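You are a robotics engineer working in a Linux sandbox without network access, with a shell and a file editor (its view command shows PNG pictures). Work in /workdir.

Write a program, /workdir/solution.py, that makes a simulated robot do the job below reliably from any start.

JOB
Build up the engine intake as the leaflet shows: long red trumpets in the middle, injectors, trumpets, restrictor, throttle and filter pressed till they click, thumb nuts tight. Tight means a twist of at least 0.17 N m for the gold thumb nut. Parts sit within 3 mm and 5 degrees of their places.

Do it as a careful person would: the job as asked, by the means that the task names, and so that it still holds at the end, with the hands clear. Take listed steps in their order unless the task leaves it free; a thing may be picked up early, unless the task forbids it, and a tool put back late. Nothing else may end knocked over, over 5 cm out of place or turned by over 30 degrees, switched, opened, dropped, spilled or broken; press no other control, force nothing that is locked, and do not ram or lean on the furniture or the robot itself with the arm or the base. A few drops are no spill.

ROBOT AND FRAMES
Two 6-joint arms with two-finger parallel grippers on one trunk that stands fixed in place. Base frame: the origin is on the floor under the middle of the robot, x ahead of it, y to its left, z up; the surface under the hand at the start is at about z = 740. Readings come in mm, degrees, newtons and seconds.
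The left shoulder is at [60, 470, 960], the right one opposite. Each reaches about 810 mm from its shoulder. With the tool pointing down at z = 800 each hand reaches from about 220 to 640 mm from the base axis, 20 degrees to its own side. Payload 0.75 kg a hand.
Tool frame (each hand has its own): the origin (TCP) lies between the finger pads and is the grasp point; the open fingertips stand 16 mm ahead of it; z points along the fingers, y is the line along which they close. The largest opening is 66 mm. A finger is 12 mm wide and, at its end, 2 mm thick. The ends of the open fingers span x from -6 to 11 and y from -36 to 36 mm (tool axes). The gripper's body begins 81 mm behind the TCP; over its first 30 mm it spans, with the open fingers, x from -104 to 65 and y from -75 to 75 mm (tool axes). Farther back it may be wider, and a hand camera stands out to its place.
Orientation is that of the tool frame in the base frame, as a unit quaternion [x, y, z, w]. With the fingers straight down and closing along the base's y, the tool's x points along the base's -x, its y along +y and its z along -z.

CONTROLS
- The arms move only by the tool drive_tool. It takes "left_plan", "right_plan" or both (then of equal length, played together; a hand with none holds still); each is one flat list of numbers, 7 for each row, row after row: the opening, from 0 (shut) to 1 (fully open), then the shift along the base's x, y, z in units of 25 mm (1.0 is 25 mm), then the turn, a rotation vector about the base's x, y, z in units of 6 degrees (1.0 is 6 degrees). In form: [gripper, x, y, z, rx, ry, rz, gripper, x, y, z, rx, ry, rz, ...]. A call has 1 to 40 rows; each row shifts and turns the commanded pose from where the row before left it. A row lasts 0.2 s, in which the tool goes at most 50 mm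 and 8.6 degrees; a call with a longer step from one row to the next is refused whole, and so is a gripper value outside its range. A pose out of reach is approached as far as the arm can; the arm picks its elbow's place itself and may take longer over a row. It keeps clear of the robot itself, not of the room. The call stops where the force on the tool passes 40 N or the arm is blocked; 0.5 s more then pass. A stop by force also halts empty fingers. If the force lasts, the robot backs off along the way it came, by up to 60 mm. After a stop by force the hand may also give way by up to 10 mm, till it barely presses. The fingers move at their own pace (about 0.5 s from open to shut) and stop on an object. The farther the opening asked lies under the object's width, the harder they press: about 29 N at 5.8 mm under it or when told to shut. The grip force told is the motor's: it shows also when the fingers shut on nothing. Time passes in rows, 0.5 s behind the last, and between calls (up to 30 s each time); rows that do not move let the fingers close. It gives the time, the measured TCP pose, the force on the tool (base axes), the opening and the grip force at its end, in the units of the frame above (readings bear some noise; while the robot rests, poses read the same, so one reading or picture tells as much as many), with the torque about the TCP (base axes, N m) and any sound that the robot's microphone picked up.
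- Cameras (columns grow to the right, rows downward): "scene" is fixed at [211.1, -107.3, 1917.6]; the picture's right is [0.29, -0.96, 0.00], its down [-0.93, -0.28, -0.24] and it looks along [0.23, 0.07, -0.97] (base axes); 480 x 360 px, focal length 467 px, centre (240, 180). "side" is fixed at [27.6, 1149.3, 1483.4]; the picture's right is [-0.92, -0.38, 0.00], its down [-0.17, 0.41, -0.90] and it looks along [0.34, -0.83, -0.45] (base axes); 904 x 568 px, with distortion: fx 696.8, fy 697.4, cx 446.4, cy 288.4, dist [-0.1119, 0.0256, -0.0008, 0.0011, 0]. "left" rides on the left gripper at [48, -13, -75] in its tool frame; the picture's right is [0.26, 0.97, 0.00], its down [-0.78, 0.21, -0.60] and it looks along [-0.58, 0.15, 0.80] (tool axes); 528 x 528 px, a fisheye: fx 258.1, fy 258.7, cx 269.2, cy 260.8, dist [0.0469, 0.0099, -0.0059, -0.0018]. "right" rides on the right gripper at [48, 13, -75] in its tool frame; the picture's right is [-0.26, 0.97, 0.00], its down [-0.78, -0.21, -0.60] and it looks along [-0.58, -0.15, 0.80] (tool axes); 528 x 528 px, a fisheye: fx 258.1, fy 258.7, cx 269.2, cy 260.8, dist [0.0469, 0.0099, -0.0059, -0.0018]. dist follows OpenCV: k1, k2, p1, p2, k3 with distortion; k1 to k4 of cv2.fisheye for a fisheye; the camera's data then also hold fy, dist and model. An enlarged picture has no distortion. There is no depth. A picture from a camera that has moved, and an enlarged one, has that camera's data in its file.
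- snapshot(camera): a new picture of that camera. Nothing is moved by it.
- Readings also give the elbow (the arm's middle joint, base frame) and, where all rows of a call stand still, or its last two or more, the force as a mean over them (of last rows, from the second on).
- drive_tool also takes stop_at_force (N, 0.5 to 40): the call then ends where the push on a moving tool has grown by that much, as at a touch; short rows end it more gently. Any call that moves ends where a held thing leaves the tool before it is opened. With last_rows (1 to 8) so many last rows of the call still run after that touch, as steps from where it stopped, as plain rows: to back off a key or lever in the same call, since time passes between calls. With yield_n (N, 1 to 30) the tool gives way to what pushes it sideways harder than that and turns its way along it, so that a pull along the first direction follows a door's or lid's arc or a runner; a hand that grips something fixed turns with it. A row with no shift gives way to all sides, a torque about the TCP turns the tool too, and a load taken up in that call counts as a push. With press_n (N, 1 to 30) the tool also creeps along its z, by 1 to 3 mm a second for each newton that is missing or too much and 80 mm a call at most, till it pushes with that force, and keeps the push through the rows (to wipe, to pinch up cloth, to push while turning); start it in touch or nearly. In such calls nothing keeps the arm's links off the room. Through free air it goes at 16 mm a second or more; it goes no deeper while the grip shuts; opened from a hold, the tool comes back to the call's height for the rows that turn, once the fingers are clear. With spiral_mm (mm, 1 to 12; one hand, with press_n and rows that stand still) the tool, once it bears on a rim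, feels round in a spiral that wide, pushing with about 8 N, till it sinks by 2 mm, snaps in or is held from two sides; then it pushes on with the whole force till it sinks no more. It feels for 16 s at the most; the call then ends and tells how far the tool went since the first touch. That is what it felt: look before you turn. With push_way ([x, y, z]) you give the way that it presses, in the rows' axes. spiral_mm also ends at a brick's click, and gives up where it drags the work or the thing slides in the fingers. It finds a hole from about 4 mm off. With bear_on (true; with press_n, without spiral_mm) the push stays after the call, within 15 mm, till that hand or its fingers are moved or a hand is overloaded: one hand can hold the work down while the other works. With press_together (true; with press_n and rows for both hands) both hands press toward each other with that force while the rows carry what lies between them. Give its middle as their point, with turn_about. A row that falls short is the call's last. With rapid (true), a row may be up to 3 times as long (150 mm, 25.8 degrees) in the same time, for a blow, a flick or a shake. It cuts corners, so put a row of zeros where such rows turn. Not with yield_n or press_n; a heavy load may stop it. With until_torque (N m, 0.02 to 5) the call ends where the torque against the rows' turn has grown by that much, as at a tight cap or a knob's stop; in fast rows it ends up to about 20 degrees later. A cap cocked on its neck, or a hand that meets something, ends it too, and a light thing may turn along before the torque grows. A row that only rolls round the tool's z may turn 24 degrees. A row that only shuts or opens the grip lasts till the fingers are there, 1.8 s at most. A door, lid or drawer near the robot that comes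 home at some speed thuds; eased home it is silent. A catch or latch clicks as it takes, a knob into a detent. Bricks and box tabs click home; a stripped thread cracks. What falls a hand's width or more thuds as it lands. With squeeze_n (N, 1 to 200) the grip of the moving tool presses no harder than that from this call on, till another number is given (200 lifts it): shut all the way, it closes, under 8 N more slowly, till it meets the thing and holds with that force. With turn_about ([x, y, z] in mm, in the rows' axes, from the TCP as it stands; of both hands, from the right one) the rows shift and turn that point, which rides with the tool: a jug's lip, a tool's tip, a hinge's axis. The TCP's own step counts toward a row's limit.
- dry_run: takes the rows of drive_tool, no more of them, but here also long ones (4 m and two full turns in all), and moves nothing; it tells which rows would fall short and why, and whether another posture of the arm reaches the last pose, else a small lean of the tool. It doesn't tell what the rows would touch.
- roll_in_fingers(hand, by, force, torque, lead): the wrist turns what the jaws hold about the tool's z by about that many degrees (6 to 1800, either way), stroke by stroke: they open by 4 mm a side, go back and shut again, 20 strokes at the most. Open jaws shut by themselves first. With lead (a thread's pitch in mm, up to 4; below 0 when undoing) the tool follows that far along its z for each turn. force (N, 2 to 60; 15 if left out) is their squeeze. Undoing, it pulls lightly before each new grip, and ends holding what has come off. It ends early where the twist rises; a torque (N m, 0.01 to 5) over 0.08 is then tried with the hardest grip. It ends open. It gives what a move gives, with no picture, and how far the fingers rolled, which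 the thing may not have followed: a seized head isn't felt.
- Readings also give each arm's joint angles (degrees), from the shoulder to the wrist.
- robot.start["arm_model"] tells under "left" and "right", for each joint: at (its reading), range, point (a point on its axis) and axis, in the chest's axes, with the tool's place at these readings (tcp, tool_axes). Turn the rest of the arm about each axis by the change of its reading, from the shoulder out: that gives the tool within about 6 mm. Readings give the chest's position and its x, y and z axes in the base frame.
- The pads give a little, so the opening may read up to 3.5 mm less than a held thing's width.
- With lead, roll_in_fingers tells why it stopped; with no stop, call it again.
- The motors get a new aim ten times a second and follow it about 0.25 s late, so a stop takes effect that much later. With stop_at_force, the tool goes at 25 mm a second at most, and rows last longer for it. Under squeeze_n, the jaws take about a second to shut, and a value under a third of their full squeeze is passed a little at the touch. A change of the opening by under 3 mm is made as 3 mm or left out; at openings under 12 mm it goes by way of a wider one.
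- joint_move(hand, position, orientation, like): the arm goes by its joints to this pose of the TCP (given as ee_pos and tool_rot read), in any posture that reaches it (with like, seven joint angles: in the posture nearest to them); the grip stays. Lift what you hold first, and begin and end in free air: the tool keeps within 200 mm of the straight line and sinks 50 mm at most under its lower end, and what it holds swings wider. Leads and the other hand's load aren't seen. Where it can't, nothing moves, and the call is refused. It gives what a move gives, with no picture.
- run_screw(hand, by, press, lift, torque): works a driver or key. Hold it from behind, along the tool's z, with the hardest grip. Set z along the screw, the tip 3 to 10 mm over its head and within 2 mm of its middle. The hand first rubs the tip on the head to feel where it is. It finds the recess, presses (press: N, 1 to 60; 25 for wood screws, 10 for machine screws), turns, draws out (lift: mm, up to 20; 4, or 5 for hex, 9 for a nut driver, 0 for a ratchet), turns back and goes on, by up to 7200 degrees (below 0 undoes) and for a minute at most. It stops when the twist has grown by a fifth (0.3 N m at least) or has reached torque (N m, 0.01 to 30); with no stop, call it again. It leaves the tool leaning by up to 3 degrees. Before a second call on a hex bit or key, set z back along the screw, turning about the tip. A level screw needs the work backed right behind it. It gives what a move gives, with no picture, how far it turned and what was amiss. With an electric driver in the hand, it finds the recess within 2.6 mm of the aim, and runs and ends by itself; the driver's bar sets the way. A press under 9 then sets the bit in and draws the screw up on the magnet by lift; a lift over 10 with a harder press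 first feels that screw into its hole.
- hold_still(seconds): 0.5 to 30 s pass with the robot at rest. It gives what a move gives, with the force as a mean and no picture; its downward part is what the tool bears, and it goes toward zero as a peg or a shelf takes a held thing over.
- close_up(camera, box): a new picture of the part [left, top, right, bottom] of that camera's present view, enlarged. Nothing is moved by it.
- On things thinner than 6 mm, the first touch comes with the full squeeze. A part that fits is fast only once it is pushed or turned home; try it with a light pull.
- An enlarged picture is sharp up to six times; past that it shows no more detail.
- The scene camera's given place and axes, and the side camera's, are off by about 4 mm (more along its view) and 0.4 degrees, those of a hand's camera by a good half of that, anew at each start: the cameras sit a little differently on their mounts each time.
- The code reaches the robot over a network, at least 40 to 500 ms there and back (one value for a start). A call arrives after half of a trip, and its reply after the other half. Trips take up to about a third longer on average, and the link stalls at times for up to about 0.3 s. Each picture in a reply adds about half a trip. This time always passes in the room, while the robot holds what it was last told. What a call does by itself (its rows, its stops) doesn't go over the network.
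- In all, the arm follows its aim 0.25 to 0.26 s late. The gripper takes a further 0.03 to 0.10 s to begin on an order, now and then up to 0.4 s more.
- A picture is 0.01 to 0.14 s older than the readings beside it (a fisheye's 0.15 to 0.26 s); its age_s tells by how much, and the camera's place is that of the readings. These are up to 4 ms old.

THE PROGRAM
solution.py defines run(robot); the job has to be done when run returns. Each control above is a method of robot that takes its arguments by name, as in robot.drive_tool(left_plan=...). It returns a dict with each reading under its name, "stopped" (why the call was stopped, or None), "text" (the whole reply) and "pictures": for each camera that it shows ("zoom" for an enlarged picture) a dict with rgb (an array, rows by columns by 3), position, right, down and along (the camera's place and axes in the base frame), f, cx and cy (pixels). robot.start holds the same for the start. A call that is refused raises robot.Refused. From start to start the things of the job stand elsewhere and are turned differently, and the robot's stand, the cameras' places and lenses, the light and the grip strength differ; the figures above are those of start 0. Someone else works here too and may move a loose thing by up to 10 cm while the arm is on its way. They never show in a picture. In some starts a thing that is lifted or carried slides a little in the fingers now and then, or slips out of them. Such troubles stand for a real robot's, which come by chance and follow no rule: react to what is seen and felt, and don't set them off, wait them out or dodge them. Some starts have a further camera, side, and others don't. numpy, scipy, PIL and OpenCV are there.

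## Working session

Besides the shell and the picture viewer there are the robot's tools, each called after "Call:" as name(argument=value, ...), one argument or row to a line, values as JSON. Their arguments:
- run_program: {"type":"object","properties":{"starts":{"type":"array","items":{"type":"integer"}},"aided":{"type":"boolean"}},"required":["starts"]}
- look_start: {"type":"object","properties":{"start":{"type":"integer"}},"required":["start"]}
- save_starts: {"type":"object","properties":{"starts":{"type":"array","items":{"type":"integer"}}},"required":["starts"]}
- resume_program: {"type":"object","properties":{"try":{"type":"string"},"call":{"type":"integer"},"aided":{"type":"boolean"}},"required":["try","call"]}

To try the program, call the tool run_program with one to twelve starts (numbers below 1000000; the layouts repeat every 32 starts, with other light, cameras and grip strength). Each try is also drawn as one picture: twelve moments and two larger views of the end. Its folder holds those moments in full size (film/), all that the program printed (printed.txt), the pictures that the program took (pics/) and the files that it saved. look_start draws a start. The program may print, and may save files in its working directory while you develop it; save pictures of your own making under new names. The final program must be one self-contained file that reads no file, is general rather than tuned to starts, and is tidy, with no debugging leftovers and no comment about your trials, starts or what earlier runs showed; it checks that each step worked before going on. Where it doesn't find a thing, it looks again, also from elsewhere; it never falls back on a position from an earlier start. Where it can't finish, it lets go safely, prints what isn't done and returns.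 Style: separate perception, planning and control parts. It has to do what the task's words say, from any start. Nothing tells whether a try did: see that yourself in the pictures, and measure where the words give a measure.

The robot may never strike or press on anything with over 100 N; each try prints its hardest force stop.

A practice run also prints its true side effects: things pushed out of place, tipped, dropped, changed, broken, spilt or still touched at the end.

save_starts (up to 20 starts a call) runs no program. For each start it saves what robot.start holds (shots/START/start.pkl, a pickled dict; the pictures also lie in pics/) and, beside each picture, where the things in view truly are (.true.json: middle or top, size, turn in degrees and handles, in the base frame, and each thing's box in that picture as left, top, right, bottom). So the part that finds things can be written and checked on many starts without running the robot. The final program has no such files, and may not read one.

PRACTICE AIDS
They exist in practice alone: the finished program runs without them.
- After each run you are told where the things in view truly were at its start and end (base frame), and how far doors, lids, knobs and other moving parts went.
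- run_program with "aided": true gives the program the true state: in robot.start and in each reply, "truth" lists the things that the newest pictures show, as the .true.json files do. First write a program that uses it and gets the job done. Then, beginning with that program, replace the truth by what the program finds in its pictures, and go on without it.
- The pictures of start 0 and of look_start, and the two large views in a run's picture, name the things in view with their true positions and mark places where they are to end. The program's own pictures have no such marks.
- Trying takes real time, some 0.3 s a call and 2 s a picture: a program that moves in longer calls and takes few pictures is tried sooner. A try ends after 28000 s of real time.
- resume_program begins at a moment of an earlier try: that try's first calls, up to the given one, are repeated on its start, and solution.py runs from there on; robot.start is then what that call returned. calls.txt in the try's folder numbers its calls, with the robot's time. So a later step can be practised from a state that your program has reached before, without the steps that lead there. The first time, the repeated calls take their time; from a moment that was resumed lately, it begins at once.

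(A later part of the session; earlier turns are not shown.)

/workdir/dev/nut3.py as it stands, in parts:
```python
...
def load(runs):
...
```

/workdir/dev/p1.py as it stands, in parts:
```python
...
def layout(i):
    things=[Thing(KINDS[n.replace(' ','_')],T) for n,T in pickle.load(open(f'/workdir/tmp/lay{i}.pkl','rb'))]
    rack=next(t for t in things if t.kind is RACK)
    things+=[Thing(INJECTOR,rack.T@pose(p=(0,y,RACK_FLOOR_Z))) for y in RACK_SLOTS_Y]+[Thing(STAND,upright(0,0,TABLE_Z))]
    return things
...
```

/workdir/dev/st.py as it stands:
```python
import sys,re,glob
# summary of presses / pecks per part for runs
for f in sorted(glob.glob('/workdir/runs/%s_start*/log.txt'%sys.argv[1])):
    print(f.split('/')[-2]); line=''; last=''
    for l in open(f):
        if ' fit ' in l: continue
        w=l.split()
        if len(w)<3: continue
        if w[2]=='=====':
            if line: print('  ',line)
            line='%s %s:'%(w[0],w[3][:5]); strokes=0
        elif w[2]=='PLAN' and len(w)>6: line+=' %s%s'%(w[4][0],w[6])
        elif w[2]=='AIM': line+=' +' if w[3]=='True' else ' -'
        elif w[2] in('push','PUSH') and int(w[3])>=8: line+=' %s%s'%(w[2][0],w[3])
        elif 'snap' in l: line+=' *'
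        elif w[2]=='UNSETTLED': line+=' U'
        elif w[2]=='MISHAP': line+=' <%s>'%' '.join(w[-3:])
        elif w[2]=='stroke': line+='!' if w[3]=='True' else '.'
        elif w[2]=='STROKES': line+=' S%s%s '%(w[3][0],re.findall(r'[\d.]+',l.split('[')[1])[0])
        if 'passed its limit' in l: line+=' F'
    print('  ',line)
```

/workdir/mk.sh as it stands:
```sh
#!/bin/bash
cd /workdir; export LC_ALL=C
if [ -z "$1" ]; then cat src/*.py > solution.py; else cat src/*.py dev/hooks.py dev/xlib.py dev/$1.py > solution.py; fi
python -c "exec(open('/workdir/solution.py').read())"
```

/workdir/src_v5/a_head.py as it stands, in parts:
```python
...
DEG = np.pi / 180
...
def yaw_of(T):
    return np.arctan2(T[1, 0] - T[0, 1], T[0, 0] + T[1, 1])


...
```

```bash
cd /workdir/dev && (timeout 280 python p9.py > ../tmp/p9.txt 2>&1 &) ; timeout 280 python p8.py 0 25 > ../tmp/p8.txt 2>&1; cat ../tmp/p9.txt; cut -c1-220 ../tmp/p8.txt
```

```text
605 15  fuel [6.0, 6.0]
612 0  fuel [12.0, 12.0] plenu[6.0, 6.0] air f[5.0, 8.0, 5.0, 8.0]
620 0  fuel [inf, inf] plenu[7.0, 7.0] air f[7.0, 9.0, 7.0, 9.0]
628 0  fuel [inf, inf] plenu[9.0, 9.0] throt[5.0, 5.0, 5.0, 5.0] air f[8.0, 10.0, 8.0, 9.0]
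thumb nut (224, 89)  R25/2
thumb nut (215, 0)  R25/2
thumb nut (215, 300)  L25/10> R20/0
thumb nut (215, 450)  L-20/18> R20/1
short trumpet (235, -100)  R30/2
short trumpet (235, -400)  R30/13> R30/1
long trumpet (235, -300)  R40/6
pillar (230, 200)  L40/4
restrictor (720, -250)  R50/6
throttle (740, -300)  R55/8
throttle (760, -350)  R55/11
pillar (740, 250)  L45/5
plenum cover (660, 450)  L50/6
plenum cover (380, 480)  L50/7
0 [604. -32.]  | pillar L*35/13> L30/1 16s
1 [509.  17.]  |  7s
2 [602. -37.] short trumpet |  11s
3 [492. -33.] fuel rail |  7s
4 [604.  73.] thumb nut | thumb nut L45/6 S30 9s
5 [598.  64.]  |  12s
6 [614.   2.]  | fuel rail R*15/23> L35/14 13s
7 [506.  64.] long trumpet | fuel rail R*15/12> L30/3 10s
8 [598.  58.]  |  11s
9 [606.   7.]  |  8s
10 [501. -39.]  |  7s
11 [562. -29.] plenum cover |  8s
12 [610.  19.]  |  9s
13 [590. -30.]  |  11s
14 [550. -43.] long trumpet |  7s
15 [509.  58.] long trumpet |  7s
16 [508.  20.]  |  8s
17 [507. -38.]  |  7s
18 [599. -32.]  |  12s
19 [610.  17.] throttle |  9s
20 [611. -28.] long trumpet |  11s
21 [563.  56.] thumb nut |  7s
22 [499. -42.] thumb nut |  7s
23 [506.  15.]  | fuel rail R*15/10> R20/2 10s
24 [607.   9.] rack |  10s
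```

```bash
cd /workdir/dev && cat p1.py | head -40; python - <<'E'
from p1 import *
for i in range(16):
    l=layout(i); print(i,l[0].T[:2,3].round(1),round(yaw_of(l[0].T)/DEG,1))
E
```

```text
from fl import *
class FakeArm:
    def __init__(s,name):
        s.name=name; s.tried=[]; sd=1 if name=='left' else -1; s.shoulder=np.array([60,470.*sd,960]); s.mount=pose(p=(48,-13*sd,-75)); s.calibration=Calibration(s.shoulder,s.mount)
arms=[FakeArm('left'),FakeArm('right')]
table=Slab(rectangle(230,1000,-700,700),-1000,3000)
def layout(i):
    things=[Thing(KINDS[n.replace(' ','_')],T) for n,T in pickle.load(open(f'/workdir/tmp/lay{i}.pkl','rb'))]
    rack=next(t for t in things if t.kind is RACK)
    things+=[Thing(INJECTOR,rack.T@pose(p=(0,y,RACK_FLOOR_Z))) for y in RACK_SLOTS_Y]+[Thing(STAND,upright(0,0,TABLE_Z))]
    return things
def bring(things,seat,cands=None):
    jig=things[0]; o=''
    for k in range(5):
        m=Planner(arms,things,table).next_move(cands or [t for t in things if t.kind is seat.kind and t.seat is None],jig.T@seat.T,seat.depth+12)
        if m.arm is None: return o+' FAIL'
        m.thing.T=m.goal; l0,l1=round(lean_of(m.pick)/DEG),round(lean_of(m.place)/DEG)
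        o+=' %s%s%d%s/%.0f%s'%(m.arm.name[0].upper(),'' if m.grip is GRIPS[seat.kind] else '*',l0,'' if abs(l0-l1)<2 else ':%d'%l1,m.cost,'' if m.final else '>')
        if m.final: m.thing.seat=seat; return o
    return o+' LOOP'
if __name__=='__main__':
  for i in map(int,sys.argv[1:]):
    things=layout(i); jig=things[0]; out=[]; t0=time.time()
    for name,seats in LEAFLET_STEPS:
        loose=[t for t in things if t.kind in [s.kind for s in seats] and t.seat is None]; my=np.mean([t.T[1,3] for t in loose])
        out.append(name[:4]+':'+''.join(bring(things,seat) for seat in sorted(seats,key=lambda s:-abs((jig.T@s.T)[1,3]-my))))
    print(i,jig.T[:2,3].round(),' | '.join(out),'%.0fs'%(time.time()-t0))
0 [560.6 -35.1] 0.0
1 [502.6  17.7] 0.1
2 [539.4  16.1] -0.2
3 [507.3  22.9] -0.1
4 [557.3 -38.4] 0.0
5 [549.3  11.8] -0.1
6 [565.7  10.4] 0.1
7 [560.4  57.4] -0.2
8 [509.9  14.8] -0.1
9 [550.8 -41.1] -0.2
10 [545.  -40.2] 0.1
11 [496.5  12.7] -0.0
12 [600.9  15. ] -0.3
13 [551.9  63.5] 0.1
14 [560.5  63.5] 0.1
15 [566.3 -25.5] -0.3
```

```bash
cd /workdir && python - <<'E'
import json,glob
for i in range(16):
    for f in glob.glob(f'shots/{i}/**/*scene*.true.json',recursive=True):
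        d=json.load(open(f)); d=d['things'] if isinstance(d,dict) else d
        print(i,[(t['name'],t['centre']) for t in d if 'jig' in t['name'] or 'head' in t['name'] or 'leaf' in t['name']], len(d))
E
./mk.sh x8 && echo built
```

```text
0 [] 16
1 [] 16
2 [] 16
3 [] 16
4 [] 16
5 [] 16
6 [] 16
7 [] 16
8 [] 16
9 [] 16
10 [] 16
11 [] 16
12 [] 16
13 [] 16
14 [] 16
15 [] 16
built
```

Call:
run_program(
  starts=[64,66,67,69,70,72,73,74],
  aided=true,
)

```text
start 64: the program ran to its end; ended at 2884 s after 1640 calls; force stops 34, the hardest at 40 N; side effects: none; picture: runs/033_start64/film.png
truly, at the start (base frame, mm): rail pillar middle [574.0, 230.0, 763.0], turned -113.0 degrees; rail pillar middle [697.0, 183.0, 763.0], turned -118.0 degrees; fuel rail middle [296.0, -78.0, 749.0], turned -83.0 degrees; plenum cover middle [596.0, 344.0, 778.0], turned 1.0 degrees; fuel injector middle [383.0, 102.0, 773.0], turned -83.0 degrees; fuel injector middle [390.0, 48.0, 773.0], turned -83.0 degrees; fuel injector middle [396.0, -7.0, 773.0], turned -83.0 degrees; fuel injector middle [403.0, -61.0, 773.0], turned -83.0 degrees; gold thumb nut middle [328.0, 114.0, 746.0], turned -94.0 degrees; gold thumb nut middle [306.0, 165.0, 746.0], turned -103.0 degrees; short intake trumpet middle [344.0, -258.0, 758.0], turned -93.0 degrees; long intake trumpet middle [317.0, -342.0, 765.0], turned -124.0 degrees; long intake trumpet middle [492.0, -240.0, 765.0], turned -101.0 degrees; short intake trumpet middle [420.0, -395.0, 758.0], turned -108.0 degrees; gold thumb nut middle [524.0, 135.0, 746.0], turned -76.0 degrees; gold thumb nut middle [624.0, 174.0, 746.0], turned -63.0 degrees
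truly, at the end (base frame, mm): rail pillar middle [477.0, -105.0, 777.0], turned 164.0 degrees; rail pillar middle [477.0, 35.0, 777.0], turned 180.0 degrees; fuel rail middle [477.0, -34.0, 809.0], turned -90.0 degrees; plenum cover middle [556.0, -36.0, 834.0], turned -90.0 degrees; fuel injector middle [473.0, 70.0, 782.0], turned -89.0 degrees; fuel injector middle [473.0, 0.0, 782.0], turned -91.0 degrees; fuel injector middle [473.0, -140.0, 782.0], turned -90.0 degrees; fuel injector middle [473.0, -70.0, 782.0], turned -90.0 degrees; gold thumb nut middle [477.0, -105.0, 824.0], turned -110.0 degrees; gold thumb nut middle [555.0, -105.0, 864.0], turned 171.0 degrees; short intake trumpet middle [555.0, -140.0, 806.0], turned -32.0 degrees; long intake trumpet middle [555.0, -70.0, 813.0], turned -29.0 degrees; long intake trumpet middle [555.0, 0.0, 813.0], turned -129.0 degrees; short intake trumpet middle [555.0, 70.0, 806.0], turned -114.0 degrees; gold thumb nut middle [555.0, 35.0, 864.0], turned -95.0 degrees; gold thumb nut middle [477.0, 35.0, 824.0], turned -107.0 degrees
0 MISHAP the jig wasn't found
737 MISHAP the short trumpet is not where it was
done 10 clock 2884.0
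real 2735s

start 66: the program ran to its end; ended at 3146 s after 1699 calls; force stops 2, the hardest at 45 N; side effects: none; picture: runs/033_start66/film.png
truly, at the start (base frame, mm): rail pillar middle [548.0, 244.0, 763.0], turned -109.0 degrees; rail pillar middle [625.0, 224.0, 763.0], turned -82.0 degrees; fuel rail middle [299.0, 17.0, 749.0], turned -90.0 degrees; plenum cover middle [580.0, 394.0, 778.0], turned -27.0 degrees; fuel injector middle [400.0, 47.0, 773.0], turned -106.0 degrees; fuel injector middle [385.0, -5.0, 773.0], turned -106.0 degrees; fuel injector middle [370.0, -58.0, 773.0], turned -106.0 degrees; fuel injector middle [354.0, -111.0, 773.0], turned -106.0 degrees; gold thumb nut middle [353.0, 122.0, 746.0], turned -79.0 degrees; gold thumb nut middle [388.0, 260.0, 746.0], turned -105.0 degrees; short intake trumpet middle [415.0, -224.0, 758.0], turned -77.0 degrees; long intake trumpet middle [315.0, -188.0, 765.0], turned -110.0 degrees; long intake trumpet middle [494.0, -199.0, 765.0], turned -87.0 degrees; short intake trumpet middle [471.0, -388.0, 758.0], turned -56.0 degrees; gold thumb nut middle [569.0, 183.0, 746.0], turned -126.0 degrees; gold thumb nut middle [375.0, 184.0, 746.0], turned -68.0 degrees
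truly, at the end (base frame, mm): rail pillar middle [477.0, 84.0, 777.0], turned -148.0 degrees; rail pillar middle [477.0, -55.0, 777.0], turned -94.0 degrees; fuel rail middle [477.0, 14.0, 809.0], turned -90.0 degrees; plenum cover middle [555.0, 15.0, 834.0], turned -90.0 degrees; fuel injector middle [473.0, 50.0, 782.0], turned -91.0 degrees; fuel injector middle [473.0, 120.0, 782.0], turned -90.0 degrees; fuel injector middle [473.0, -20.0, 782.0], turned -90.0 degrees; fuel injector middle [473.0, -90.0, 782.0], turned -90.0 degrees; gold thumb nut middle [477.0, -55.0, 824.0], turned -74.0 degrees; gold thumb nut middle [555.0, 85.0, 864.0], turned 168.0 degrees; short intake trumpet middle [555.0, 120.0, 806.0], turned -14.0 degrees; long intake trumpet middle [555.0, 50.0, 813.0], turned -119.0 degrees; long intake trumpet middle [555.0, -20.0, 813.0], turned -29.0 degrees; short intake trumpet middle [555.0, -90.0, 806.0], turned 25.0 degrees; gold thumb nut middle [555.0, -55.0, 864.0], turned -144.0 degrees; gold thumb nut middle [477.0, 85.0, 824.0], turned -141.0 degrees
0 MISHAP the jig wasn't found
done 10 clock 3145.5
real 3056s

start 67: the program ran to its end; ended at 2865 s after 1653 calls; force stops 0; side effects: none; picture: runs/033_start67/film.png
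truly, at the start (base frame, mm): rail pillar middle [608.0, 207.0, 763.0], turned -61.0 degrees; rail pillar middle [676.0, 220.0, 763.0], turned -112.0 degrees; fuel rail middle [270.0, 10.0, 749.0], turned -83.0 degrees; plenum cover middle [474.0, 373.0, 778.0], turned 19.0 degrees; fuel injector middle [348.0, 48.0, 773.0], turned -87.0 degrees; fuel injector middle [351.0, -7.0, 773.0], turned -87.0 degrees; fuel injector middle [353.0, -62.0, 773.0], turned -87.0 degrees; fuel injector middle [356.0, -117.0, 773.0], turned -87.0 degrees; gold thumb nut middle [316.0, 179.0, 746.0], turned -111.0 degrees; gold thumb nut middle [366.0, 159.0, 746.0], turned -62.0 degrees; short intake trumpet middle [367.0, -195.0, 758.0], turned -87.0 degrees; long intake trumpet middle [286.0, -197.0, 765.0], turned -60.0 degrees; long intake trumpet middle [469.0, -210.0, 765.0], turned -97.0 degrees; short intake trumpet middle [402.0, -413.0, 758.0], turned -77.0 degrees; gold thumb nut middle [497.0, 206.0, 746.0], turned -92.0 degrees; gold thumb nut middle [574.0, 258.0, 746.0], turned -63.0 degrees
truly, at the end (base frame, mm): rail pillar middle [427.0, -55.0, 777.0], turned -90.0 degrees; rail pillar middle [427.0, 85.0, 777.0], turned 177.0 degrees; fuel rail middle [427.0, 15.0, 809.0], turned -90.0 degrees; plenum cover middle [504.0, 15.0, 834.0], turned -90.0 degrees; fuel injector middle [423.0, 120.0, 782.0], turned -91.0 degrees; fuel injector middle [423.0, -20.0, 782.0], turned -90.0 degrees; fuel injector middle [423.0, -90.0, 782.0], turned -89.0 degrees; fuel injector middle [423.0, 50.0, 782.0], turned -90.0 degrees; gold thumb nut middle [505.0, -55.0, 864.0], turned -116.0 degrees; gold thumb nut middle [505.0, 85.0, 864.0], turned -143.0 degrees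; short intake trumpet middle [505.0, 120.0, 806.0], turned -22.0 degrees; long intake trumpet middle [505.0, -20.0, 813.0], turned -112.0 degrees; long intake trumpet middle [505.0, 50.0, 813.0], turned -33.0 degrees; short intake trumpet middle [505.0, -90.0, 806.0], turned 2.0 degrees; gold thumb nut middle [427.0, 85.0, 824.0], turned -108.0 degrees; gold thumb nut middle [427.0, -55.0, 824.0], turned -82.0 degrees
0 MISHAP the jig wasn't found
done 10 clock 2864.4
real 2740s

start 69: the program ran to its end; ended at 3558 s after 1838 calls; force stops 2, the hardest at 40 N; side effects: none; picture: runs/033_start69/film.png
truly, at the start (base frame, mm): rail pillar middle [556.0, 213.0, 763.0], turned -56.0 degrees; rail pillar middle [556.0, 253.0, 763.0], turned -113.0 degrees; fuel rail middle [285.0, 34.0, 749.0], turned -88.0 degrees; plenum cover middle [483.0, 386.0, 778.0], turned -24.0 degrees; fuel injector middle [405.0, 108.0, 773.0], turned -92.0 degrees; fuel injector middle [403.0, 53.0, 773.0], turned -92.0 degrees; fuel injector middle [400.0, -2.0, 773.0], turned -92.0 degrees; fuel injector middle [398.0, -57.0, 773.0], turned -92.0 degrees; gold thumb nut middle [334.0, 213.0, 746.0], turned -80.0 degrees; gold thumb nut middle [343.0, 124.0, 746.0], turned -96.0 degrees; short intake trumpet middle [435.0, -172.0, 758.0], turned -112.0 degrees; long intake trumpet middle [343.0, -289.0, 765.0], turned -119.0 degrees; long intake trumpet middle [523.0, -177.0, 765.0], turned -103.0 degrees; short intake trumpet middle [411.0, -410.0, 758.0], turned -106.0 degrees; gold thumb nut middle [396.0, 212.0, 746.0], turned -69.0 degrees; gold thumb nut middle [421.0, 167.0, 746.0], turned -105.0 degrees
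truly, at the end (base frame, mm): rail pillar middle [477.0, -56.0, 777.0], turned -135.0 degrees; rail pillar middle [477.0, 84.0, 777.0], turned -127.0 degrees; fuel rail middle [477.0, 14.0, 809.0], turned -90.0 degrees; plenum cover middle [554.0, 14.0, 834.0], turned -90.0 degrees; fuel injector middle [473.0, 120.0, 782.0], turned -91.0 degrees; fuel injector middle [473.0, -20.0, 782.0], turned -90.0 degrees; fuel injector middle [473.0, 50.0, 782.0], turned -92.0 degrees; fuel injector middle [473.0, -90.0, 782.0], turned -91.0 degrees; gold thumb nut middle [555.0, 85.0, 864.0], turned -47.0 degrees; gold thumb nut middle [477.0, -55.0, 824.0], turned -92.0 degrees; short intake trumpet middle [555.0, 120.0, 806.0], turned -85.0 degrees; long intake trumpet middle [555.0, -20.0, 813.0], turned -50.0 degrees; long intake trumpet middle [555.0, 50.0, 813.0], turned -117.0 degrees; short intake trumpet middle [555.0, -90.0, 806.0], turned -36.0 degrees; gold thumb nut middle [555.0, -55.0, 864.0], turned -68.0 degrees; gold thumb nut middle [477.0, 85.0, 824.0], turned -117.0 degrees
0 MISHAP the jig wasn't found
done 10 clock 3557.9
real 3403s

start 70: the program ran to its end; ended at 3154 s after 1738 calls; force stops 0; side effects: none; picture: runs/033_start70/film.png
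truly, at the start (base frame, mm): rail pillar middle [652.0, 249.0, 763.0], turned -129.0 degrees; rail pillar middle [576.0, 209.0, 763.0], turned -124.0 degrees; fuel rail middle [306.0, 42.0, 749.0], turned -97.0 degrees; plenum cover middle [440.0, 389.0, 778.0], turned 30.0 degrees; fuel injector middle [405.0, 171.0, 773.0], turned -98.0 degrees; fuel injector middle [397.0, 117.0, 773.0], turned -98.0 degrees; fuel injector middle [389.0, 62.0, 773.0], turned -98.0 degrees; fuel injector middle [381.0, 8.0, 773.0], turned -98.0 degrees; gold thumb nut middle [318.0, 249.0, 746.0], turned -110.0 degrees; gold thumb nut middle [486.0, 194.0, 746.0], turned -99.0 degrees; short intake trumpet middle [345.0, -178.0, 758.0], turned -89.0 degrees; long intake trumpet middle [324.0, -271.0, 765.0], turned -89.0 degrees; long intake trumpet middle [527.0, -169.0, 765.0], turned -66.0 degrees; short intake trumpet middle [578.0, -417.0, 758.0], turned -57.0 degrees; gold thumb nut middle [378.0, 229.0, 746.0], turned -104.0 degrees; gold thumb nut middle [440.0, 238.0, 746.0], turned -99.0 degrees
truly, at the end (base frame, mm): rail pillar middle [477.0, -56.0, 777.0], turned -140.0 degrees; rail pillar middle [477.0, 85.0, 777.0], turned -160.0 degrees; fuel rail middle [477.0, 14.0, 809.0], turned -90.0 degrees; plenum cover middle [555.0, 15.0, 834.0], turned 90.0 degrees; fuel injector middle [473.0, 50.0, 782.0], turned -90.0 degrees; fuel injector middle [473.0, 120.0, 782.0], turned -90.0 degrees; fuel injector middle [473.0, -20.0, 782.0], turned -91.0 degrees; fuel injector middle [473.0, -90.0, 782.0], turned -89.0 degrees; gold thumb nut middle [555.0, 85.0, 864.0], turned 149.0 degrees; gold thumb nut middle [477.0, -55.0, 824.0], turned -93.0 degrees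; short intake trumpet middle [555.0, 120.0, 806.0], turned -89.0 degrees; long intake trumpet middle [555.0, -20.0, 813.0], turned -21.0 degrees; long intake trumpet middle [555.0, 50.0, 813.0], turned -87.0 degrees; short intake trumpet middle [555.0, -90.0, 806.0], turned 59.0 degrees; gold thumb nut middle [555.0, -55.0, 864.0], turned 174.0 degrees; gold thumb nut middle [477.0, 85.0, 824.0], turned -147.0 degrees
0 MISHAP the jig wasn't found
861 MISHAP the short trumpet is not where it was
875 MISHAP the short trumpet has left the fingers
done 10 clock 3154.1
real 3131s

start 72: the program ran to its end; ended at 3074 s after 1542 calls; force stops 0; side effects: none; picture: runs/033_start72/film.png
truly, at the start (base frame, mm): rail pillar middle [531.0, 278.0, 763.0], turned -92.0 degrees; rail pillar middle [543.0, 174.0, 763.0], turned -96.0 degrees; fuel rail middle [267.0, 36.0, 749.0], turned -84.0 degrees; plenum cover middle [456.0, 395.0, 778.0], turned -7.0 degrees; fuel injector middle [328.0, 112.0, 773.0], turned -85.0 degrees; fuel injector middle [333.0, 58.0, 773.0], turned -85.0 degrees; fuel injector middle [337.0, 3.0, 773.0], turned -85.0 degrees; fuel injector middle [342.0, -52.0, 773.0], turned -85.0 degrees; gold thumb nut middle [337.0, 175.0, 746.0], turned -64.0 degrees; gold thumb nut middle [486.0, 288.0, 746.0], turned -56.0 degrees; short intake trumpet middle [376.0, -164.0, 758.0], turned -54.0 degrees; long intake trumpet middle [333.0, -307.0, 765.0], turned -65.0 degrees; long intake trumpet middle [455.0, -210.0, 765.0], turned -90.0 degrees; short intake trumpet middle [333.0, -397.0, 758.0], turned -115.0 degrees; gold thumb nut middle [470.0, 179.0, 746.0], turned -83.0 degrees; gold thumb nut middle [383.0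, 273.0, 746.0], turned -98.0 degrees
truly, at the end (base frame, mm): rail pillar middle [427.0, -56.0, 777.0], turned -95.0 degrees; rail pillar middle [427.0, 84.0, 777.0], turned -54.0 degrees; fuel rail middle [427.0, 15.0, 809.0], turned -90.0 degrees; plenum cover middle [505.0, 14.0, 834.0], turned -90.0 degrees; fuel injector middle [423.0, 120.0, 782.0], turned -90.0 degrees; fuel injector middle [423.0, -20.0, 782.0], turned -89.0 degrees; fuel injector middle [423.0, 50.0, 782.0], turned -91.0 degrees; fuel injector middle [423.0, -90.0, 782.0], turned -89.0 degrees; gold thumb nut middle [427.0, 85.0, 824.0], turned -95.0 degrees; gold thumb nut middle [427.0, -55.0, 824.0], turned -149.0 degrees; short intake trumpet middle [505.0, 120.0, 806.0], turned -78.0 degrees; long intake trumpet middle [505.0, -20.0, 813.0], turned 5.0 degrees; long intake trumpet middle [505.0, 50.0, 813.0], turned -26.0 degrees; short intake trumpet middle [505.0, -90.0, 806.0], turned -36.0 degrees; gold thumb nut middle [505.0, 85.0, 864.0], turned -62.0 degrees; gold thumb nut middle [505.0, -55.0, 864.0], turned -114.0 degrees
0 MISHAP the jig wasn't found
done 10 clock 3073.5
real 2887s

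start 73: the program ran to its end; ended at 2643 s after 1679 calls; force stops 0; side effects: none; picture: runs/033_start73/film.png
truly, at the start (base frame, mm): rail pillar middle [476.0, 125.0, 763.0], turned -56.0 degrees; rail pillar middle [552.0, 197.0, 763.0], turned -83.0 degrees; fuel rail middle [303.0, -39.0, 749.0], turned -89.0 degrees; plenum cover middle [508.0, 300.0, 778.0], turned 8.0 degrees; fuel injector middle [356.0, 65.0, 773.0], turned -74.0 degrees; fuel injector middle [371.0, 12.0, 773.0], turned -74.0 degrees; fuel injector middle [386.0, -41.0, 773.0], turned -74.0 degrees; fuel injector middle [401.0, -94.0, 773.0], turned -74.0 degrees; gold thumb nut middle [350.0, 127.0, 746.0], turned -127.0 degrees; gold thumb nut middle [426.0, 136.0, 746.0], turned -88.0 degrees; short intake trumpet middle [470.0, -205.0, 758.0], turned -103.0 degrees; long intake trumpet middle [393.0, -354.0, 765.0], turned -101.0 degrees; long intake trumpet middle [624.0, -189.0, 765.0], turned -78.0 degrees; short intake trumpet middle [410.0, -460.0, 758.0], turned -87.0 degrees; gold thumb nut middle [361.0, 172.0, 746.0], turned -91.0 degrees; gold thumb nut middle [611.0, 165.0, 746.0], turned -121.0 degrees
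truly, at the end (base frame, mm): rail pillar middle [477.0, -105.0, 777.0], turned -57.0 degrees; rail pillar middle [477.0, 34.0, 777.0], turned -125.0 degrees; fuel rail middle [477.0, -35.0, 809.0], turned -90.0 degrees; plenum cover middle [554.0, -35.0, 834.0], turned -90.0 degrees; fuel injector middle [473.0, 70.0, 782.0], turned -87.0 degrees; fuel injector middle [473.0, -140.0, 782.0], turned -89.0 degrees; fuel injector middle [473.0, -70.0, 782.0], turned -89.0 degrees; fuel injector middle [473.0, 0.0, 782.0], turned -89.0 degrees; gold thumb nut middle [477.0, -105.0, 824.0], turned -131.0 degrees; gold thumb nut middle [555.0, 35.0, 864.0], turned -64.0 degrees; short intake trumpet middle [555.0, 70.0, 806.0], turned -119.0 degrees; long intake trumpet middle [555.0, 0.0, 813.0], turned -28.0 degrees; long intake trumpet middle [555.0, -70.0, 813.0], turned -21.0 degrees; short intake trumpet middle [555.0, -140.0, 806.0], turned -9.0 degrees; gold thumb nut middle [555.0, -105.0, 864.0], turned -109.0 degrees; gold thumb nut middle [477.0, 35.0, 824.0], turned -153.0 degrees
0 MISHAP the jig wasn't found
777 MISHAP the long trumpet is not where it was
1484 MISHAP the restrictor has left the fingers
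Not right: the throttle has clicked home 10 degrees askew.
done 10 clock 2642.9
real 2617s

start 74: the program ran to its end; ended at 2620 s after 1662 calls; force stops 0; side effects: none; picture: runs/033_start74/film.png
truly, at the start (base frame, mm): rail pillar middle [478.0, 143.0, 763.0], turned -70.0 degrees; rail pillar middle [586.0, 233.0, 763.0], turned -123.0 degrees; fuel rail middle [291.0, -44.0, 749.0], turned -93.0 degrees; plenum cover middle [535.0, 332.0, 778.0], turned 2.0 degrees; fuel injector middle [363.0, 85.0, 773.0], turned -96.0 degrees; fuel injector middle [358.0, 30.0, 773.0], turned -96.0 degrees; fuel injector middle [352.0, -25.0, 773.0], turned -96.0 degrees; fuel injector middle [346.0, -79.0, 773.0], turned -96.0 degrees; gold thumb nut middle [391.0, 230.0, 746.0], turned -83.0 degrees; gold thumb nut middle [361.0, 155.0, 746.0], turned -128.0 degrees; short intake trumpet middle [369.0, -250.0, 758.0], turned -115.0 degrees; long intake trumpet middle [323.0, -350.0, 765.0], turned -58.0 degrees; long intake trumpet middle [508.0, -233.0, 765.0], turned -92.0 degrees; short intake trumpet middle [575.0, -449.0, 758.0], turned -52.0 degrees; gold thumb nut middle [532.0, 141.0, 746.0], turned -59.0 degrees; gold thumb nut middle [558.0, 187.0, 746.0], turned -92.0 degrees
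truly, at the end (base frame, mm): rail pillar middle [476.0, 35.0, 777.0], turned -100.0 degrees; rail pillar middle [477.0, -106.0, 777.0], turned 146.0 degrees; fuel rail middle [477.0, -35.0, 809.0], turned -90.0 degrees; plenum cover middle [554.0, -36.0, 834.0], turned -90.0 degrees; fuel injector middle [473.0, 70.0, 782.0], turned -90.0 degrees; fuel injector middle [473.0, 0.0, 782.0], turned -90.0 degrees; fuel injector middle [473.0, -70.0, 782.0], turned -89.0 degrees; fuel injector middle [473.0, -140.0, 782.0], turned -90.0 degrees; gold thumb nut middle [555.0, 35.0, 864.0], turned -159.0 degrees; gold thumb nut middle [477.0, -105.0, 824.0], turned -113.0 degrees; short intake trumpet middle [555.0, -140.0, 806.0], turned -154.0 degrees; long intake trumpet middle [555.0, -70.0, 813.0], turned -88.0 degrees; long intake trumpet middle [555.0, 0.0, 813.0], turned -122.0 degrees; short intake trumpet middle [555.0, 70.0, 806.0], turned -45.0 degrees; gold thumb nut middle [555.0, -105.0, 864.0], turned -154.0 degrees; gold thumb nut middle [477.0, 35.0, 824.0], turned -145.0 degrees
0 MISHAP the jig wasn't found
done 10 clock 2620.3
real 2577s
```

```bash
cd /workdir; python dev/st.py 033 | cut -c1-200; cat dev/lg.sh
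```

```text
033_start64
    <jig wasn't found>
   41 injec: r45 + p8 p14 * p20
   64 injec: r45 + p8 * p14
   87 injec: l45 + p8 * p14
   114 injec: r45 + * p8
   139 pilla: l50 +
   169 pilla: l40 +
   200 fuel: r20 U +
   230 thumb: r25 + Sr0. ................!!!
   455 thumb: l25 + Sl25. ...................!!!!
   734 short: r45 <where it was>
   747 short: r45 + P8 * P14
   782 long: r35 + P8 * P14
   818 long: r25 + P8 P14 * P20
   852 short: r20 + P8 P14 * P20
   888 plenu: l50 F F F F + F F F F F F F F F F U F + F F F F F F F F F F U F + F F F F F F F U + F
   982 thumb: r35 + Sr35. ...................!!!!
   1237 thumb: l30 + Sl45. ........................!!!!
   1528 restr: r35 + P8 * P14
   1567 throt: r40 + P8 P14 * P20
   1602 air: r40 + P8 * P14
033_start66
    <jig wasn't found>
   40 injec: l45 + p8 * p14
   67 injec: l45 + p8 * p14
   94 injec: r45 + p8 * p14
   119 injec: l45 + p8 p14 * p20
   146 pilla: l35 - - - +
   202 pilla: l20 +
   228 fuel: l30 +
   256 thumb: r30 + Sr25. ...............!!!
   470 thumb: l20 - + Sl15. ................! F!!!
   722 short: r10 + l20 + P8 * P14
   780 long: l45 + P8 P14 * P20
   815 long: r35 + P8 P14 * P20
   853 short: r25 + P8 P14 * P20
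   891 plenu: l40 +
   917 thumb: l45 + Sr40. ........................! F!!!
   1205 thumb: l25 + Sl40. ........................!!!
   1494 restr: r40 + P8 P14 P8 P14 P20 P25 P8 P14 P20 P25 P29 P32 P8 P14 P20 P25 P29 P32 P8 P14 P20 P25 P29 P32 P8 P14 * P20
   1617 throt: r45 + P8 * P14
   1658 air: r50 + P8 * P14
033_start67
    <jig wasn't found>
   40 injec: l45 + p8 * p14
   68 injec: r45 + * p8
   95 injec: r45 + p8 * p14
   118 injec: l45 - + p8 * p14
   157 pilla: l30 U - - - - - +
   241 pilla: l35 +
   269 fuel: r25 +
   298 thumb: l25 + Sr5. ................!!!
   524 thumb: l15 - + Sl0. ................!!!
   764 short: r10 + l20 + P8 P14 * P20
   820 long: r40 + U P8 * P14
   860 long: r25 + P8 * P14
   897 short: r25 + P8 * P14
   933 plenu: l35 +
   960 thumb: l40 - - - + Sr40. ...................!!!!
   1253 thumb: l15 - - - + Sl35. ................!!!!
   1516 restr: r35 + P8 * P14
   1551 throt: r40 r40 + l35 + P8 P14 * P20
   1612 air: r45 + P8 P14 * P20
033_start69
    <jig wasn't found>
   41 injec: r45 + * p8
   66 injec: l45 + p8 * p14
   94 injec: l45 - + p8 * p14
   135 injec: l45 + p8 * p14
   162 pilla: l35 U - +
   208 pilla: l20 U +
   238 fuel: l25 +
   264 thumb: r30 + Sr30. ................ U!!!!
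   500 thumb: l15 - + Sl10. ................!!!!
   758 short: r15 + l20 - + P8 * P14
   827 long: r45 + P8 P14 * P20
   870 long: r35 + P8 * P14
   909 short: r25 + - U + P8 * P14
   974 plenu: l40 + F F +
   1024 thumb: l45 U - - - - - - - - - + Sr45. ........................!!!
   1403 thumb: l25 + Sl35. ........................!!!!
   1714 restr: r45 U + P8 P14 * P20
   1757 throt: r45 + U P8 * P14
   1797 air: r50 + P8 * P14
033_start70
    <jig wasn't found>
   39 injec: r45 + p8 p14 * p20
   64 injec: l45 + p8 * p14
   88 injec: l45 + p8 * p14
   115 injec: l45 + * p8
   141 pilla: l35 - +
   174 pilla: l20 +
   199 fuel: l25 +
   226 thumb: l35 - - - - + Sr25. ................!!!!
   500 thumb: l10 U + Sl10. ................!!!!
   746 short: l40 + P8 P14 * P20
   784 long: r45 + P8 P14 * P20
   823 long: r35 + P8 * P14
   859 short: r20 <where it was>
   869 short: r20 <left the fingers>
   886 short: r-23 + r20 - - + P8 P14 * P20
   958 plenu: l45 + +
   1001 thumb: l45 U - - - + Sr45. ........................!!!
   1310 thumb: l25 + Sl35. ........................!!!!
   1605 restr: r40 U + P8 * P14
   1648 throt: r45 - U + P8 * P14
   1702 air: r50 + P8 * P14
033_start72
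    <jig wasn't found>
   40 injec: r45 + p8 * p14
   64 injec: l40 + p8 p14 * p20
   92 injec: l45 + p8 * p14
   118 injec: r45 + p8 p14 * p20
   148 pilla: l30 +
   176 pilla: l20 +
   201 fuel: r25 U +
   230 thumb: l30 + Sr5. ................!!!
   449 thumb: l10 + Sl0. ................!!!!
   700 short: l50 U + P8 P14 * P20
   743 long: r40 + U P8 * P14
   783 long: r25 + P8 * P14
   818 short: r20 + P8 P14 * P20
   855 plenu: l35 +
   886 thumb: l40 + Sr40. ...................!!!!!
   1158 thumb: l25 + Sl25. ...................!!!!
   1428 restr: r35 + P8 * P14
   1465 throt: r40 + P8 * P14
   1500 air: r45 + P8 * P14
033_start73
    <jig wasn't found>
   40 injec: r45 + * p8
   66 injec: l45 + p8 * p14
   90 injec: r40 + p8 * p14
   115 injec: r45 + * p8
   139 pilla: l50 +
   166 pilla: l20 +
   197 fuel: r25 +
   224 thumb: r30 + Sr5. ................!!!
   446 thumb: l25 + Sl25. ...................!!! U!!
   731 short: r45 + U P8 * P14
   774 long: r35 <where it was>
   786 long: r40 + P8 * P14
   826 long: r30 + P8 * P14
   860 short: r25 + P8 * P14
   894 plenu: l50 +
   922 thumb: r45 + Sr40. ...................!!!!
   1191 thumb: l30 + Sl45. ...... U..................!!!
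   1475 restr: r35 <left the fingers>
   1496 restr: r35 U - U + P8 * P14
   1556 throt: r40 U - - - + P8 P14 * P20
   1635 air: r45 + U P8 * P14
033_start74
    <jig wasn't found>
   41 injec: r45 + p8 * p14
   69 injec: r40 + p8 * p14
   92 injec: l45 + * p8
   116 injec: r45 + * p8
   144 pilla: l50 +
   168 pilla: l20 +
   197 fuel: r25 +
   222 thumb: r40 + Sr5. ...............!!!!
   454 thumb: l20 + Sl30. ...................!!!
   710 short: r45 + P8 P14 * P20
   747 long: r40 + P8 P14 * P20
   786 long: r25 + P8 * P14
   825 short: r20 + P8 P14 * P20
   860 plenu: l50 U +
   891 thumb: l20 + r20 + Sr40. ................. U..!!!!
   1181 thumb: l30 - - + Sl40. ..............................!!!!
   1548 restr: r35 + P8 * P14
   1585 throt: r40 + P8 P14 * P20
   1623 air: r45 + P8 * P14
#!/bin/bash
# lg.sh run start a b [pattern]
grep -v ' fit ' /workdir/runs/$1_start$2/log.txt | awk -v a=$3 -v b=$4 '$1>=a && $1<=b' | grep -E "${5:-.}" | sed -E 's/^ *([0-9]+) +[0-9.]+ /\1 /; s/ +/ /g; s/\[ /[/g; s/\.0([],  ])/\1/g; s/ \(the readings are from after the stop\)//; s/the force on the tool passed its limit at/FORCE/' | cut -c1-150
```

```bash
cd /workdir && dev/lg.sh 033 73 1470 1680
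```

```text
1472 stroke True [0.16 1.1 z-1.6 o21.6] [0.31 2 z-1.6 o21.6] [0.40 4.1 z-1 o20.4]
1473 SEEN thumb nut 0.63 [-0.5 0.3 0.7 -0.1 -0.1 -0. ] y-81.1 T [555, 35] z[858, 871] yaw -64 tilt 0
1475 CHECKPOINT nuts_on_the_cover
1475 ===== restrictor [0. 0. 123.]
1475 PLAN 1.6 right lean 35 pick 60 place 40 l35 r-0 h55 final [586. -284.] [550. -41. 863.]
1483 load [-1.3 0.9 0.4] tilt 0.9 open 42.4
1484 ! {} row 4 (right hand): the held thing left the tool; CMD=MEAS []
1484 MISHAP the restrictor has left the fingers
1496 SURVEY {'fuel ': 0, 'rack': 1, 'plenu': 0, 'injec': 0, 'short': 0, 'long ': 0, 'restr': 1, 'thumb': 0, 'air f': 1, 'throt': 1, 'pilla': 0} [('res
1496 ===== restrictor [0. 0. 123.]
1496 PLAN 1.6 right lean 35 pick 60 place 40 l35 r-0 h55 final [562. -249.] [550. -41. 863.]
1503 load [0.1 0.8 2. ] tilt 1.1 open 41.8
1505 load [1.2 0.9 3.9] tilt 1.8 open 41.8
1507 SEEN plenum cover 0.67 [-0.4 1.2 -0.3 0.2 -0.1 0.3] y0.2 T [554, -35] z[796, 872] yaw -90 tilt 0
1507 goal [-0.2 1.1 -0.3 -0. -0. 0. ]
1515 UNSETTLED [42. 40. 60. -3. 42. -0.]
1515 hover off [1.2 0.3 13.4 -0. -0.4 -0. ] F [-10. -8. -2.] open 41.8
1517 push 4 off [1.7 0.9 10.2 0.1 -0.5 -0. ] F [-7. -6. 6.] open 41.8
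1517 AIM False off [1.7 0.9 10.2 0.1 -0.5 -0. ] F [-7. -6. 6.] open 41.8
1521 load [1.1 0.9 4.1] tilt 0.2 open 41.8
1523 SEEN plenum cover 0.66 [-0.3 1.4 0. -0.1 -0. 0.5] y0.4 T [554, -35] z[796, 872] yaw -90 tilt 0
1523 goal [-0.4 1.4 0. -0. -0. 0. ]
1531 UNSETTLED [43. 39. 61. -4. 41. 1.]
1531 hover off [-0.2 1.8 14.7 -0.5 -0.6 -0. ] F [-11. -10. -2.] open 41.8
1533 push 4 off [-1.5 -0. 2.2 0. 0.3 -0. ] F [5. 5. 7.] open 41.8
1533 AIM True off [-1.5 -0. 2.2 0. 0.3 -0. ] F [5. 5. 7.] open 41.8
1534 low True off [0.5 2. 2.1 -0.8 -0.1 -0. ] F [6. 5. 7.] open 41.8
1535 push 5 off [0.4 1.9 2.1 -1. -0.1 -0. ] F [-0. -1. 9.] open 41.8
1536 load [1.1 0.9 4.1] tilt 1.5 open 41.8
1540 SEEN restrictor 0.77 [-1.4 0.4 2.6 -0.2 0.2 0. ] y-0.1
1540 PRESSPLAN right 40 40
1542 SEEN restrictor 0.77 [-1.5 0.6 2.3 -0.2 0.1 0. ] y-0.1
1548 hover r pinch [-0.5 1.4 197.7] h 40 l 41 F [4. 5. -4.] Mz 0.04 open 37.8
1550 PUSH 8 r pinch [-0.3 1.1 193.4] h 40 l 41 F [-2. -2. 11.] Mz -0.03 open 37.8
1551 ! {} ['heard: snap']
1551 PUSH 14 r pinch [-0.6 0.8 192.2] h 40 l 41 F [-2. -2. 15.] Mz -0.04 open 37.8
1555 SEEN restrictor 0.81 [-1.2 0.9 3. -0.2 0.1 -0. ] y-0.1
1556 CHECKPOINT restrictor
1556 ===== throttle [0. 0. 173.]
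1556 PLAN 2.2 right lean 40 pick 54 place 30 l40 r0 h38 final [612. -382.] [550. -41. 913.]
1566 UNSETTLED [-1. 44. 86. 54. 40. -100.]
1571 load [-6.5 1. 6.1] tilt 0.4 open 34.2
1573 load [-6.5 1. 6.2] tilt 0.2 open 34.2
1575 SEEN restrictor 0.77 [-1.3 1.1 1. -0. -0. -0. ] y-0.1
1575 goal [-1.3 1. 1. -0. -0. 0. ]
1578 hover off [-1.2 0.8 15.7 0.5 -1.2 0. ] F [13. 13. -2.] open 34.2
1580 push 4 off [-0.8 0.7 8.9 0.4 -0.4 0.8] F [5. 5. 8.] open 34.2
1580 AIM False off [-0.8 0.7 8.9 0.4 -0.4 0.8] F [5. 5. 8.] open 34.2
1584 load [-6.4 1. 7.2] tilt 2.1 open 34.2
1586 SEEN restrictor 0.75 [-1.3 0.7 1.2 -0. 0. 0. ] y-0.1
1586 goal [-1.3 0.7 1.2 -0. -0. 0. ]
1589 hover off [-1.6 0.7 15.1 -0.5 -0.1 -0.3] F [11. 11. -4.] open 34.2
1591 push 4 off [-1.6 0.4 8.4 -0.1 0.3 -0.5] F [-6. -8. 4.] open 34.2
1591 AIM False off [-1.6 0.4 8.4 -0.1 0.3 -0.5] F [-6. -8. 4.] open 34.2
1595 load [-6.5 1. 7.1] tilt 0.9 open 34.2
1597 SEEN restrictor 0.78 [-1.4 0.9 1.1 -0. 0. 0. ] y-0.1
1597 goal [-1.4 0.9 1.1 -0. -0. 0. ]
1601 hover off [-1.6 0.5 15.6 -0.4 -0.6 0.2] F [6. 6. -5.] open 34.2
1603 push 4 off [-1.6 0.4 8.2 0.2 -0.3 0.1] F [3. 3. 6.] open 34.2
1603 AIM False off [-1.6 0.4 8.2 0.2 -0.3 0.1] F [3. 3. 6.] open 34.2
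1607 load [-6.5 1. 7.1] tilt 0.4 open 34.2
1609 SEEN restrictor 0.77 [-1.3 0.9 1.3 -0. 0. 0. ] y-0.1
1609 goal [-1.3 1. 1.3 -0. -0. 0. ]
1614 hover off [-1. 1.6 15.8 -0.7 -0.1 0. ] F [0. 0. -6.] open 34.2
1615 AIM True off [-0.5 0.7 6. -0.3 0.5 -0.2] F [-7. -8. -1.] open 34.2
1616 low True off [0.1 1. 1.7 -0.5 0.2 -0.2] F [4. 5. 6.] open 34.2
1617 push 5 off [0.3 1.2 1.7 -0.7 -0.1 -0.5] F [0. 0. 10.] open 34.2
1618 load [-6.7 1. 7.4] tilt 0.5 open 34.2
1622 SEEN throttle 0.66 [-1.3 1. 2. -0.3 -0.2 -0.9] y-1.0
1622 PRESSPLAN right 39 40
1624 SEEN throttle 0.69 [-1.7 0.9 2.2 -0.5 -0.2 9.1] y9.0
1626 hover r pinch [-0.9 1.2 218.3] h 39 l 40 F [3. 2. 3.] Mz -0.02 open 38.2
1628 PUSH 8 r pinch [-0.3 1. 213.4] h 39 l 40 F [-4. -4. 11.] Mz 0.04 open 38.2
1629 PUSH 14 r pinch [-0.8 0.9 212.8] h 39 l 40 F [-0. 1. 18.] Mz 0.01 open 38.2
1630 ! {} ['heard: snap']
1630 PUSH 20 r pinch [-0.6 0.8 212.1] h 39 l 40 F [7. 6. 25.] Mz -0.04 open 38.2
1634 SEEN throttle 0.68 [-1.1 0.8 1.1 -0.7 -0.3 9.8] y9.7
1635 CHECKPOINT throttle
1635 ===== air filter [0. 0. 202.8]
1635 PLAN 2.8 right lean 45 pick -20 place 40 l45 r-0 h60 final [494. -351.] [550. -41. 943.]
1644 load [-1.1 1. -2.1] tilt 1.6 open 44.5
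1646 load [-1.1 1.1 -2. ] tilt 0.2 open 47.5
1648 SEEN throttle 0.59 [-1.4 0.9 0.8 -0. -0. 9.3] y9.3
1648 goal [-1.4 0.9 0.8 -0. -0. 0. ]
1651 hover off [-1. 0.9 15.6 -0.7 -0.4 0. ] F [13. 11. -1.] open 47.5
1652 AIM True off [-2. 0.9 5.5 0.2 0. 0. ] F [-12. -10. -4.] open 47.5
1653 low True off [-0.5 1.6 3.3 -0.4 -0.7 0. ] F [2. 1. 5.] open 47.5
1654 push 5 off [-0.4 1.5 2.9 -0.4 -1. 0. ] F [8. 6. 13.] open 47.5
1655 load [-1.1 1.1 -2.1] tilt 0.8 open 47.5
1659 SEEN air filter 0.74 [-1.3 1.4 1.9 -0.2 -0.1 -0. ] y-0.1
1659 PRESSPLAN right 50 50
1661 SEEN air filter 0.71 [-1.7 0.9 1.9 -0.3 0. -0. ] y-0.1
1669 UNSETTLED [40. 30. 67. 10. 34. -20.]
1670 hover r pinch [-1.7 -0.7 280.6] h 49 l 51 F [10. 8. -1.] Mz 0.04 open 13.9
1672 PUSH 8 r pinch [-2.6 1.5 276.5] h 49 l 51 F [-2. -2. 10.] Mz -0.1 open 13.9
1673 ! {} ['heard: snap']
1673 PUSH 14 r pinch [-3.3 0.9 275.6] h 49 l 50 F [2. 2. 20.] Mz 0.01 open 13.7
1677 SEEN air filter 0.72 [-1.5 1.7 1. -0.3 -0.1 -0. ] y-0.1
1678 CHECKPOINT air_filter
```

```bash
cd /workdir && dev/lg.sh 033 64 885 985 | head -120
```

```text
887 SEEN short trumpet 0.75 [0.1 0.7 1.9 -0.2 -0. -0. ] y0.4 T [555, -140] z[788, 824] yaw -32 tilt 0
888 CHECKPOINT trumpets
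888 ===== plenum cover [0. 0. 55.9]
888 PLAN 5.9 left lean 50 pick 32 place -60 l50 r0 h74 final [595. 343.] [557. -35. 796.]
896 load [0.6 0. 0.8] tilt 0.2 open 45.6 T [597, 343] z[785, 862] yaw 1 tilt 0
898 load [0.6 -0.1 1.1] tilt 0.5 open 45.6 T [553, -40] z[886, 964] yaw -92 tilt 0
900 ! {} row 5 (left hand): FORCE 40 N; CMD=MEAS []
902 ! {} row 3 (left hand): FORCE 40 N; CMD=MEAS []
904 ! {} row 3 (left hand): FORCE 40 N; CMD=MEAS []
905 ! {} row 3 (left hand): FORCE 40 N; CMD=MEAS []
906 hover off [-0.3 -0.4 77.9 -0.2 -0.3 -0. ] F [16. -14. -13.] open 45.6
908 push 4 off [-2.6 2.2 71.3 0.1 -1. -0.2] F [-4. 4. -2.] open 45.6
908 AIM True off [-2.6 2.2 71.3 0.1 -1. -0.2] F [-4. 4. -2.] open 45.6
914 low False off [10.4 -6.3 42.5 -2.3 0.6 0. ] F [-14. 12. -2.] open 45.6
915 push 5 off [5. -2.3 31.2 -1.4 -0.2 -0.3] F [4. -3. -2.] open 45.6
916 load [0.6 -0.1 1.3] tilt 1.5 open 45.6 T [558, -37] z[826, 906] yaw -90 tilt 2
918 ! {} row 5 (left hand): FORCE 40 N; CMD=MEAS []
919 ! {} row 7 (left hand): FORCE 40 N; CMD=MEAS []
920 load [0.6 -0.1 1.3] tilt 1.3 open 45.6 T [557, -36] z[848, 931] yaw -90 tilt 1
922 ! {} row 4 (left hand): FORCE 40 N; CMD=MEAS []
923 ! {} row 3 (left hand): FORCE 40 N; CMD=MEAS []
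924 ! {} row 3 (left hand): FORCE 40 N; CMD=MEAS []
925 ! {} row 3 (left hand): FORCE 40 N; CMD=MEAS []
926 ! {} row 3 (left hand): FORCE 40 N; CMD=MEAS []
927 ! {} row 3 (left hand): FORCE 40 N; CMD=MEAS []
928 ! {} row 3 (left hand): FORCE 40 N; CMD=MEAS []
929 ! {} row 4 (left hand): FORCE 40 N; CMD=MEAS []
929 UNSETTLED [-42. 48. 53. -22. 34. 32.]
929 hover off [-2.2 3.5 46.1 1.7 -1.6 0. ] F [-2. 1. -2.] open 45.6
930 ! {} row 10 (left hand): FORCE 40 N; CMD=MEAS []
930 AIM True off [0.6 2.3 51.5 1.1 -1.3 -0. ] F [4. -4. -0.] open 45.6
935 low False off [9.1 -2.2 15.4 -0.7 1.1 0.6] F [-15. 12. 2.] open 45.6
936 push 5 off [8.1 -1.8 15.4 -0.3 1.2 0.6] F [12. -11. 2.] open 45.6
937 load [0.8 -0.1 1.3] tilt 0.4 open 45.6 T [562, -35] z[812, 888] yaw -89 tilt 0
939 ! {} row 5 (left hand): FORCE 40 N; CMD=MEAS []
940 ! {} row 5 (left hand): FORCE 40 N; CMD=MEAS []
941 load [0.6 -0.2 1.5] tilt 2.7 open 45.6 T [557, -34] z[821, 909] yaw -90 tilt 3
943 ! {} row 5 (left hand): FORCE 40 N; CMD=MEAS []
944 ! {} row 3 (left hand): FORCE 40 N; CMD=MEAS []
945 ! {} row 3 (left hand): FORCE 40 N; CMD=MEAS []
946 ! {} row 3 (left hand): FORCE 40 N; CMD=MEAS []
947 ! {} row 3 (left hand): FORCE 40 N; CMD=MEAS []
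948 ! {} row 3 (left hand): FORCE 40 N; CMD=MEAS []
949 ! {} row 4 (left hand): FORCE 40 N; CMD=MEAS []
950 ! {} row 3 (left hand): FORCE 40 N; CMD=MEAS []
950 UNSETTLED [-43. 48. 57. -24. 31. 35.]
950 hover off [-9.4 7.6 18.5 3.1 -3.1 -0. ] F [2. -1. -0.] open 45.6
951 ! {} row 10 (left hand): FORCE 40 N; CMD=MEAS []
951 AIM True off [-9.2 6.2 20.9 2.8 -3. -0.1] F [-1. 1. -2.] open 45.6
954 low False off [4. -4.8 15.9 0.1 -1.8 -0.4] F [-14. 12. 0.] open 45.6
955 push 5 off [3.2 -4.6 15.6 0.3 -1.9 -0.6] F [11. -9. 3.] open 45.6
956 load [0.7 -0.1 1.5] tilt 0.7 open 45.6 T [558, -41] z[811, 889] yaw -90 tilt 1
958 ! {} row 6 (left hand): FORCE 40 N; CMD=MEAS []
959 ! {} row 4 (left hand): FORCE 40 N; CMD=MEAS []
961 ! {} row 2 (left hand): FORCE 40 N; CMD=MEAS []
964 load [0.7 -0.1 1.5] tilt 0.5 open 45.6 T [554, -34] z[873, 953] yaw -89 tilt 1
966 ! {} row 3 (left hand): FORCE 40 N; CMD=MEAS []
968 ! {} row 3 (left hand): FORCE 40 N; CMD=MEAS []
970 ! {} row 3 (left hand): FORCE 40 N; CMD=MEAS []
972 ! {} row 3 (left hand): FORCE 40 N; CMD=MEAS []
973 UNSETTLED [-42. 46. 51. -20. 37. 31.]
973 hover off [3.2 0.1 80.9 -0.6 0.3 -0.2] F [29. -26. -8.] open 45.6
974 AIM True off [-2. 5.8 38.1 1.8 -2.5 -0.5] F [-6. 6. -1.] open 45.6
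975 low True off [-2.6 5.2 -1. 2.8 -4.1 -1.1] F [-5. 4. 4.] open 45.6
976 push 5 off [-1.1 3. -2.4 3.3 -4.1 -1.2] F [-21. 20. 21.] open 45.6
977 load [0.5 -0.1 0.2] tilt 0.5 open 45.6 T [556, -36] z[796, 872] yaw -90 tilt 0
979 ! {'squeeze_n': 200} row 1 (left hand): FORCE 40 N; CMD=MEAS []
981 SEEN plenum cover 0.74 [0.5 -0.7 0.7 0.4 -0.1 0.1] y0.5 T [556, -36] z[796, 872] yaw -90 tilt 0
982 CHECKPOINT plenum_cover
982 ===== thumb nut [0. -70. 118.]
982 PLAN 3.8 right lean 35 pick 70 place 10 l35 r0 h12 final [307. 164.] [557. -105. 858.]
```

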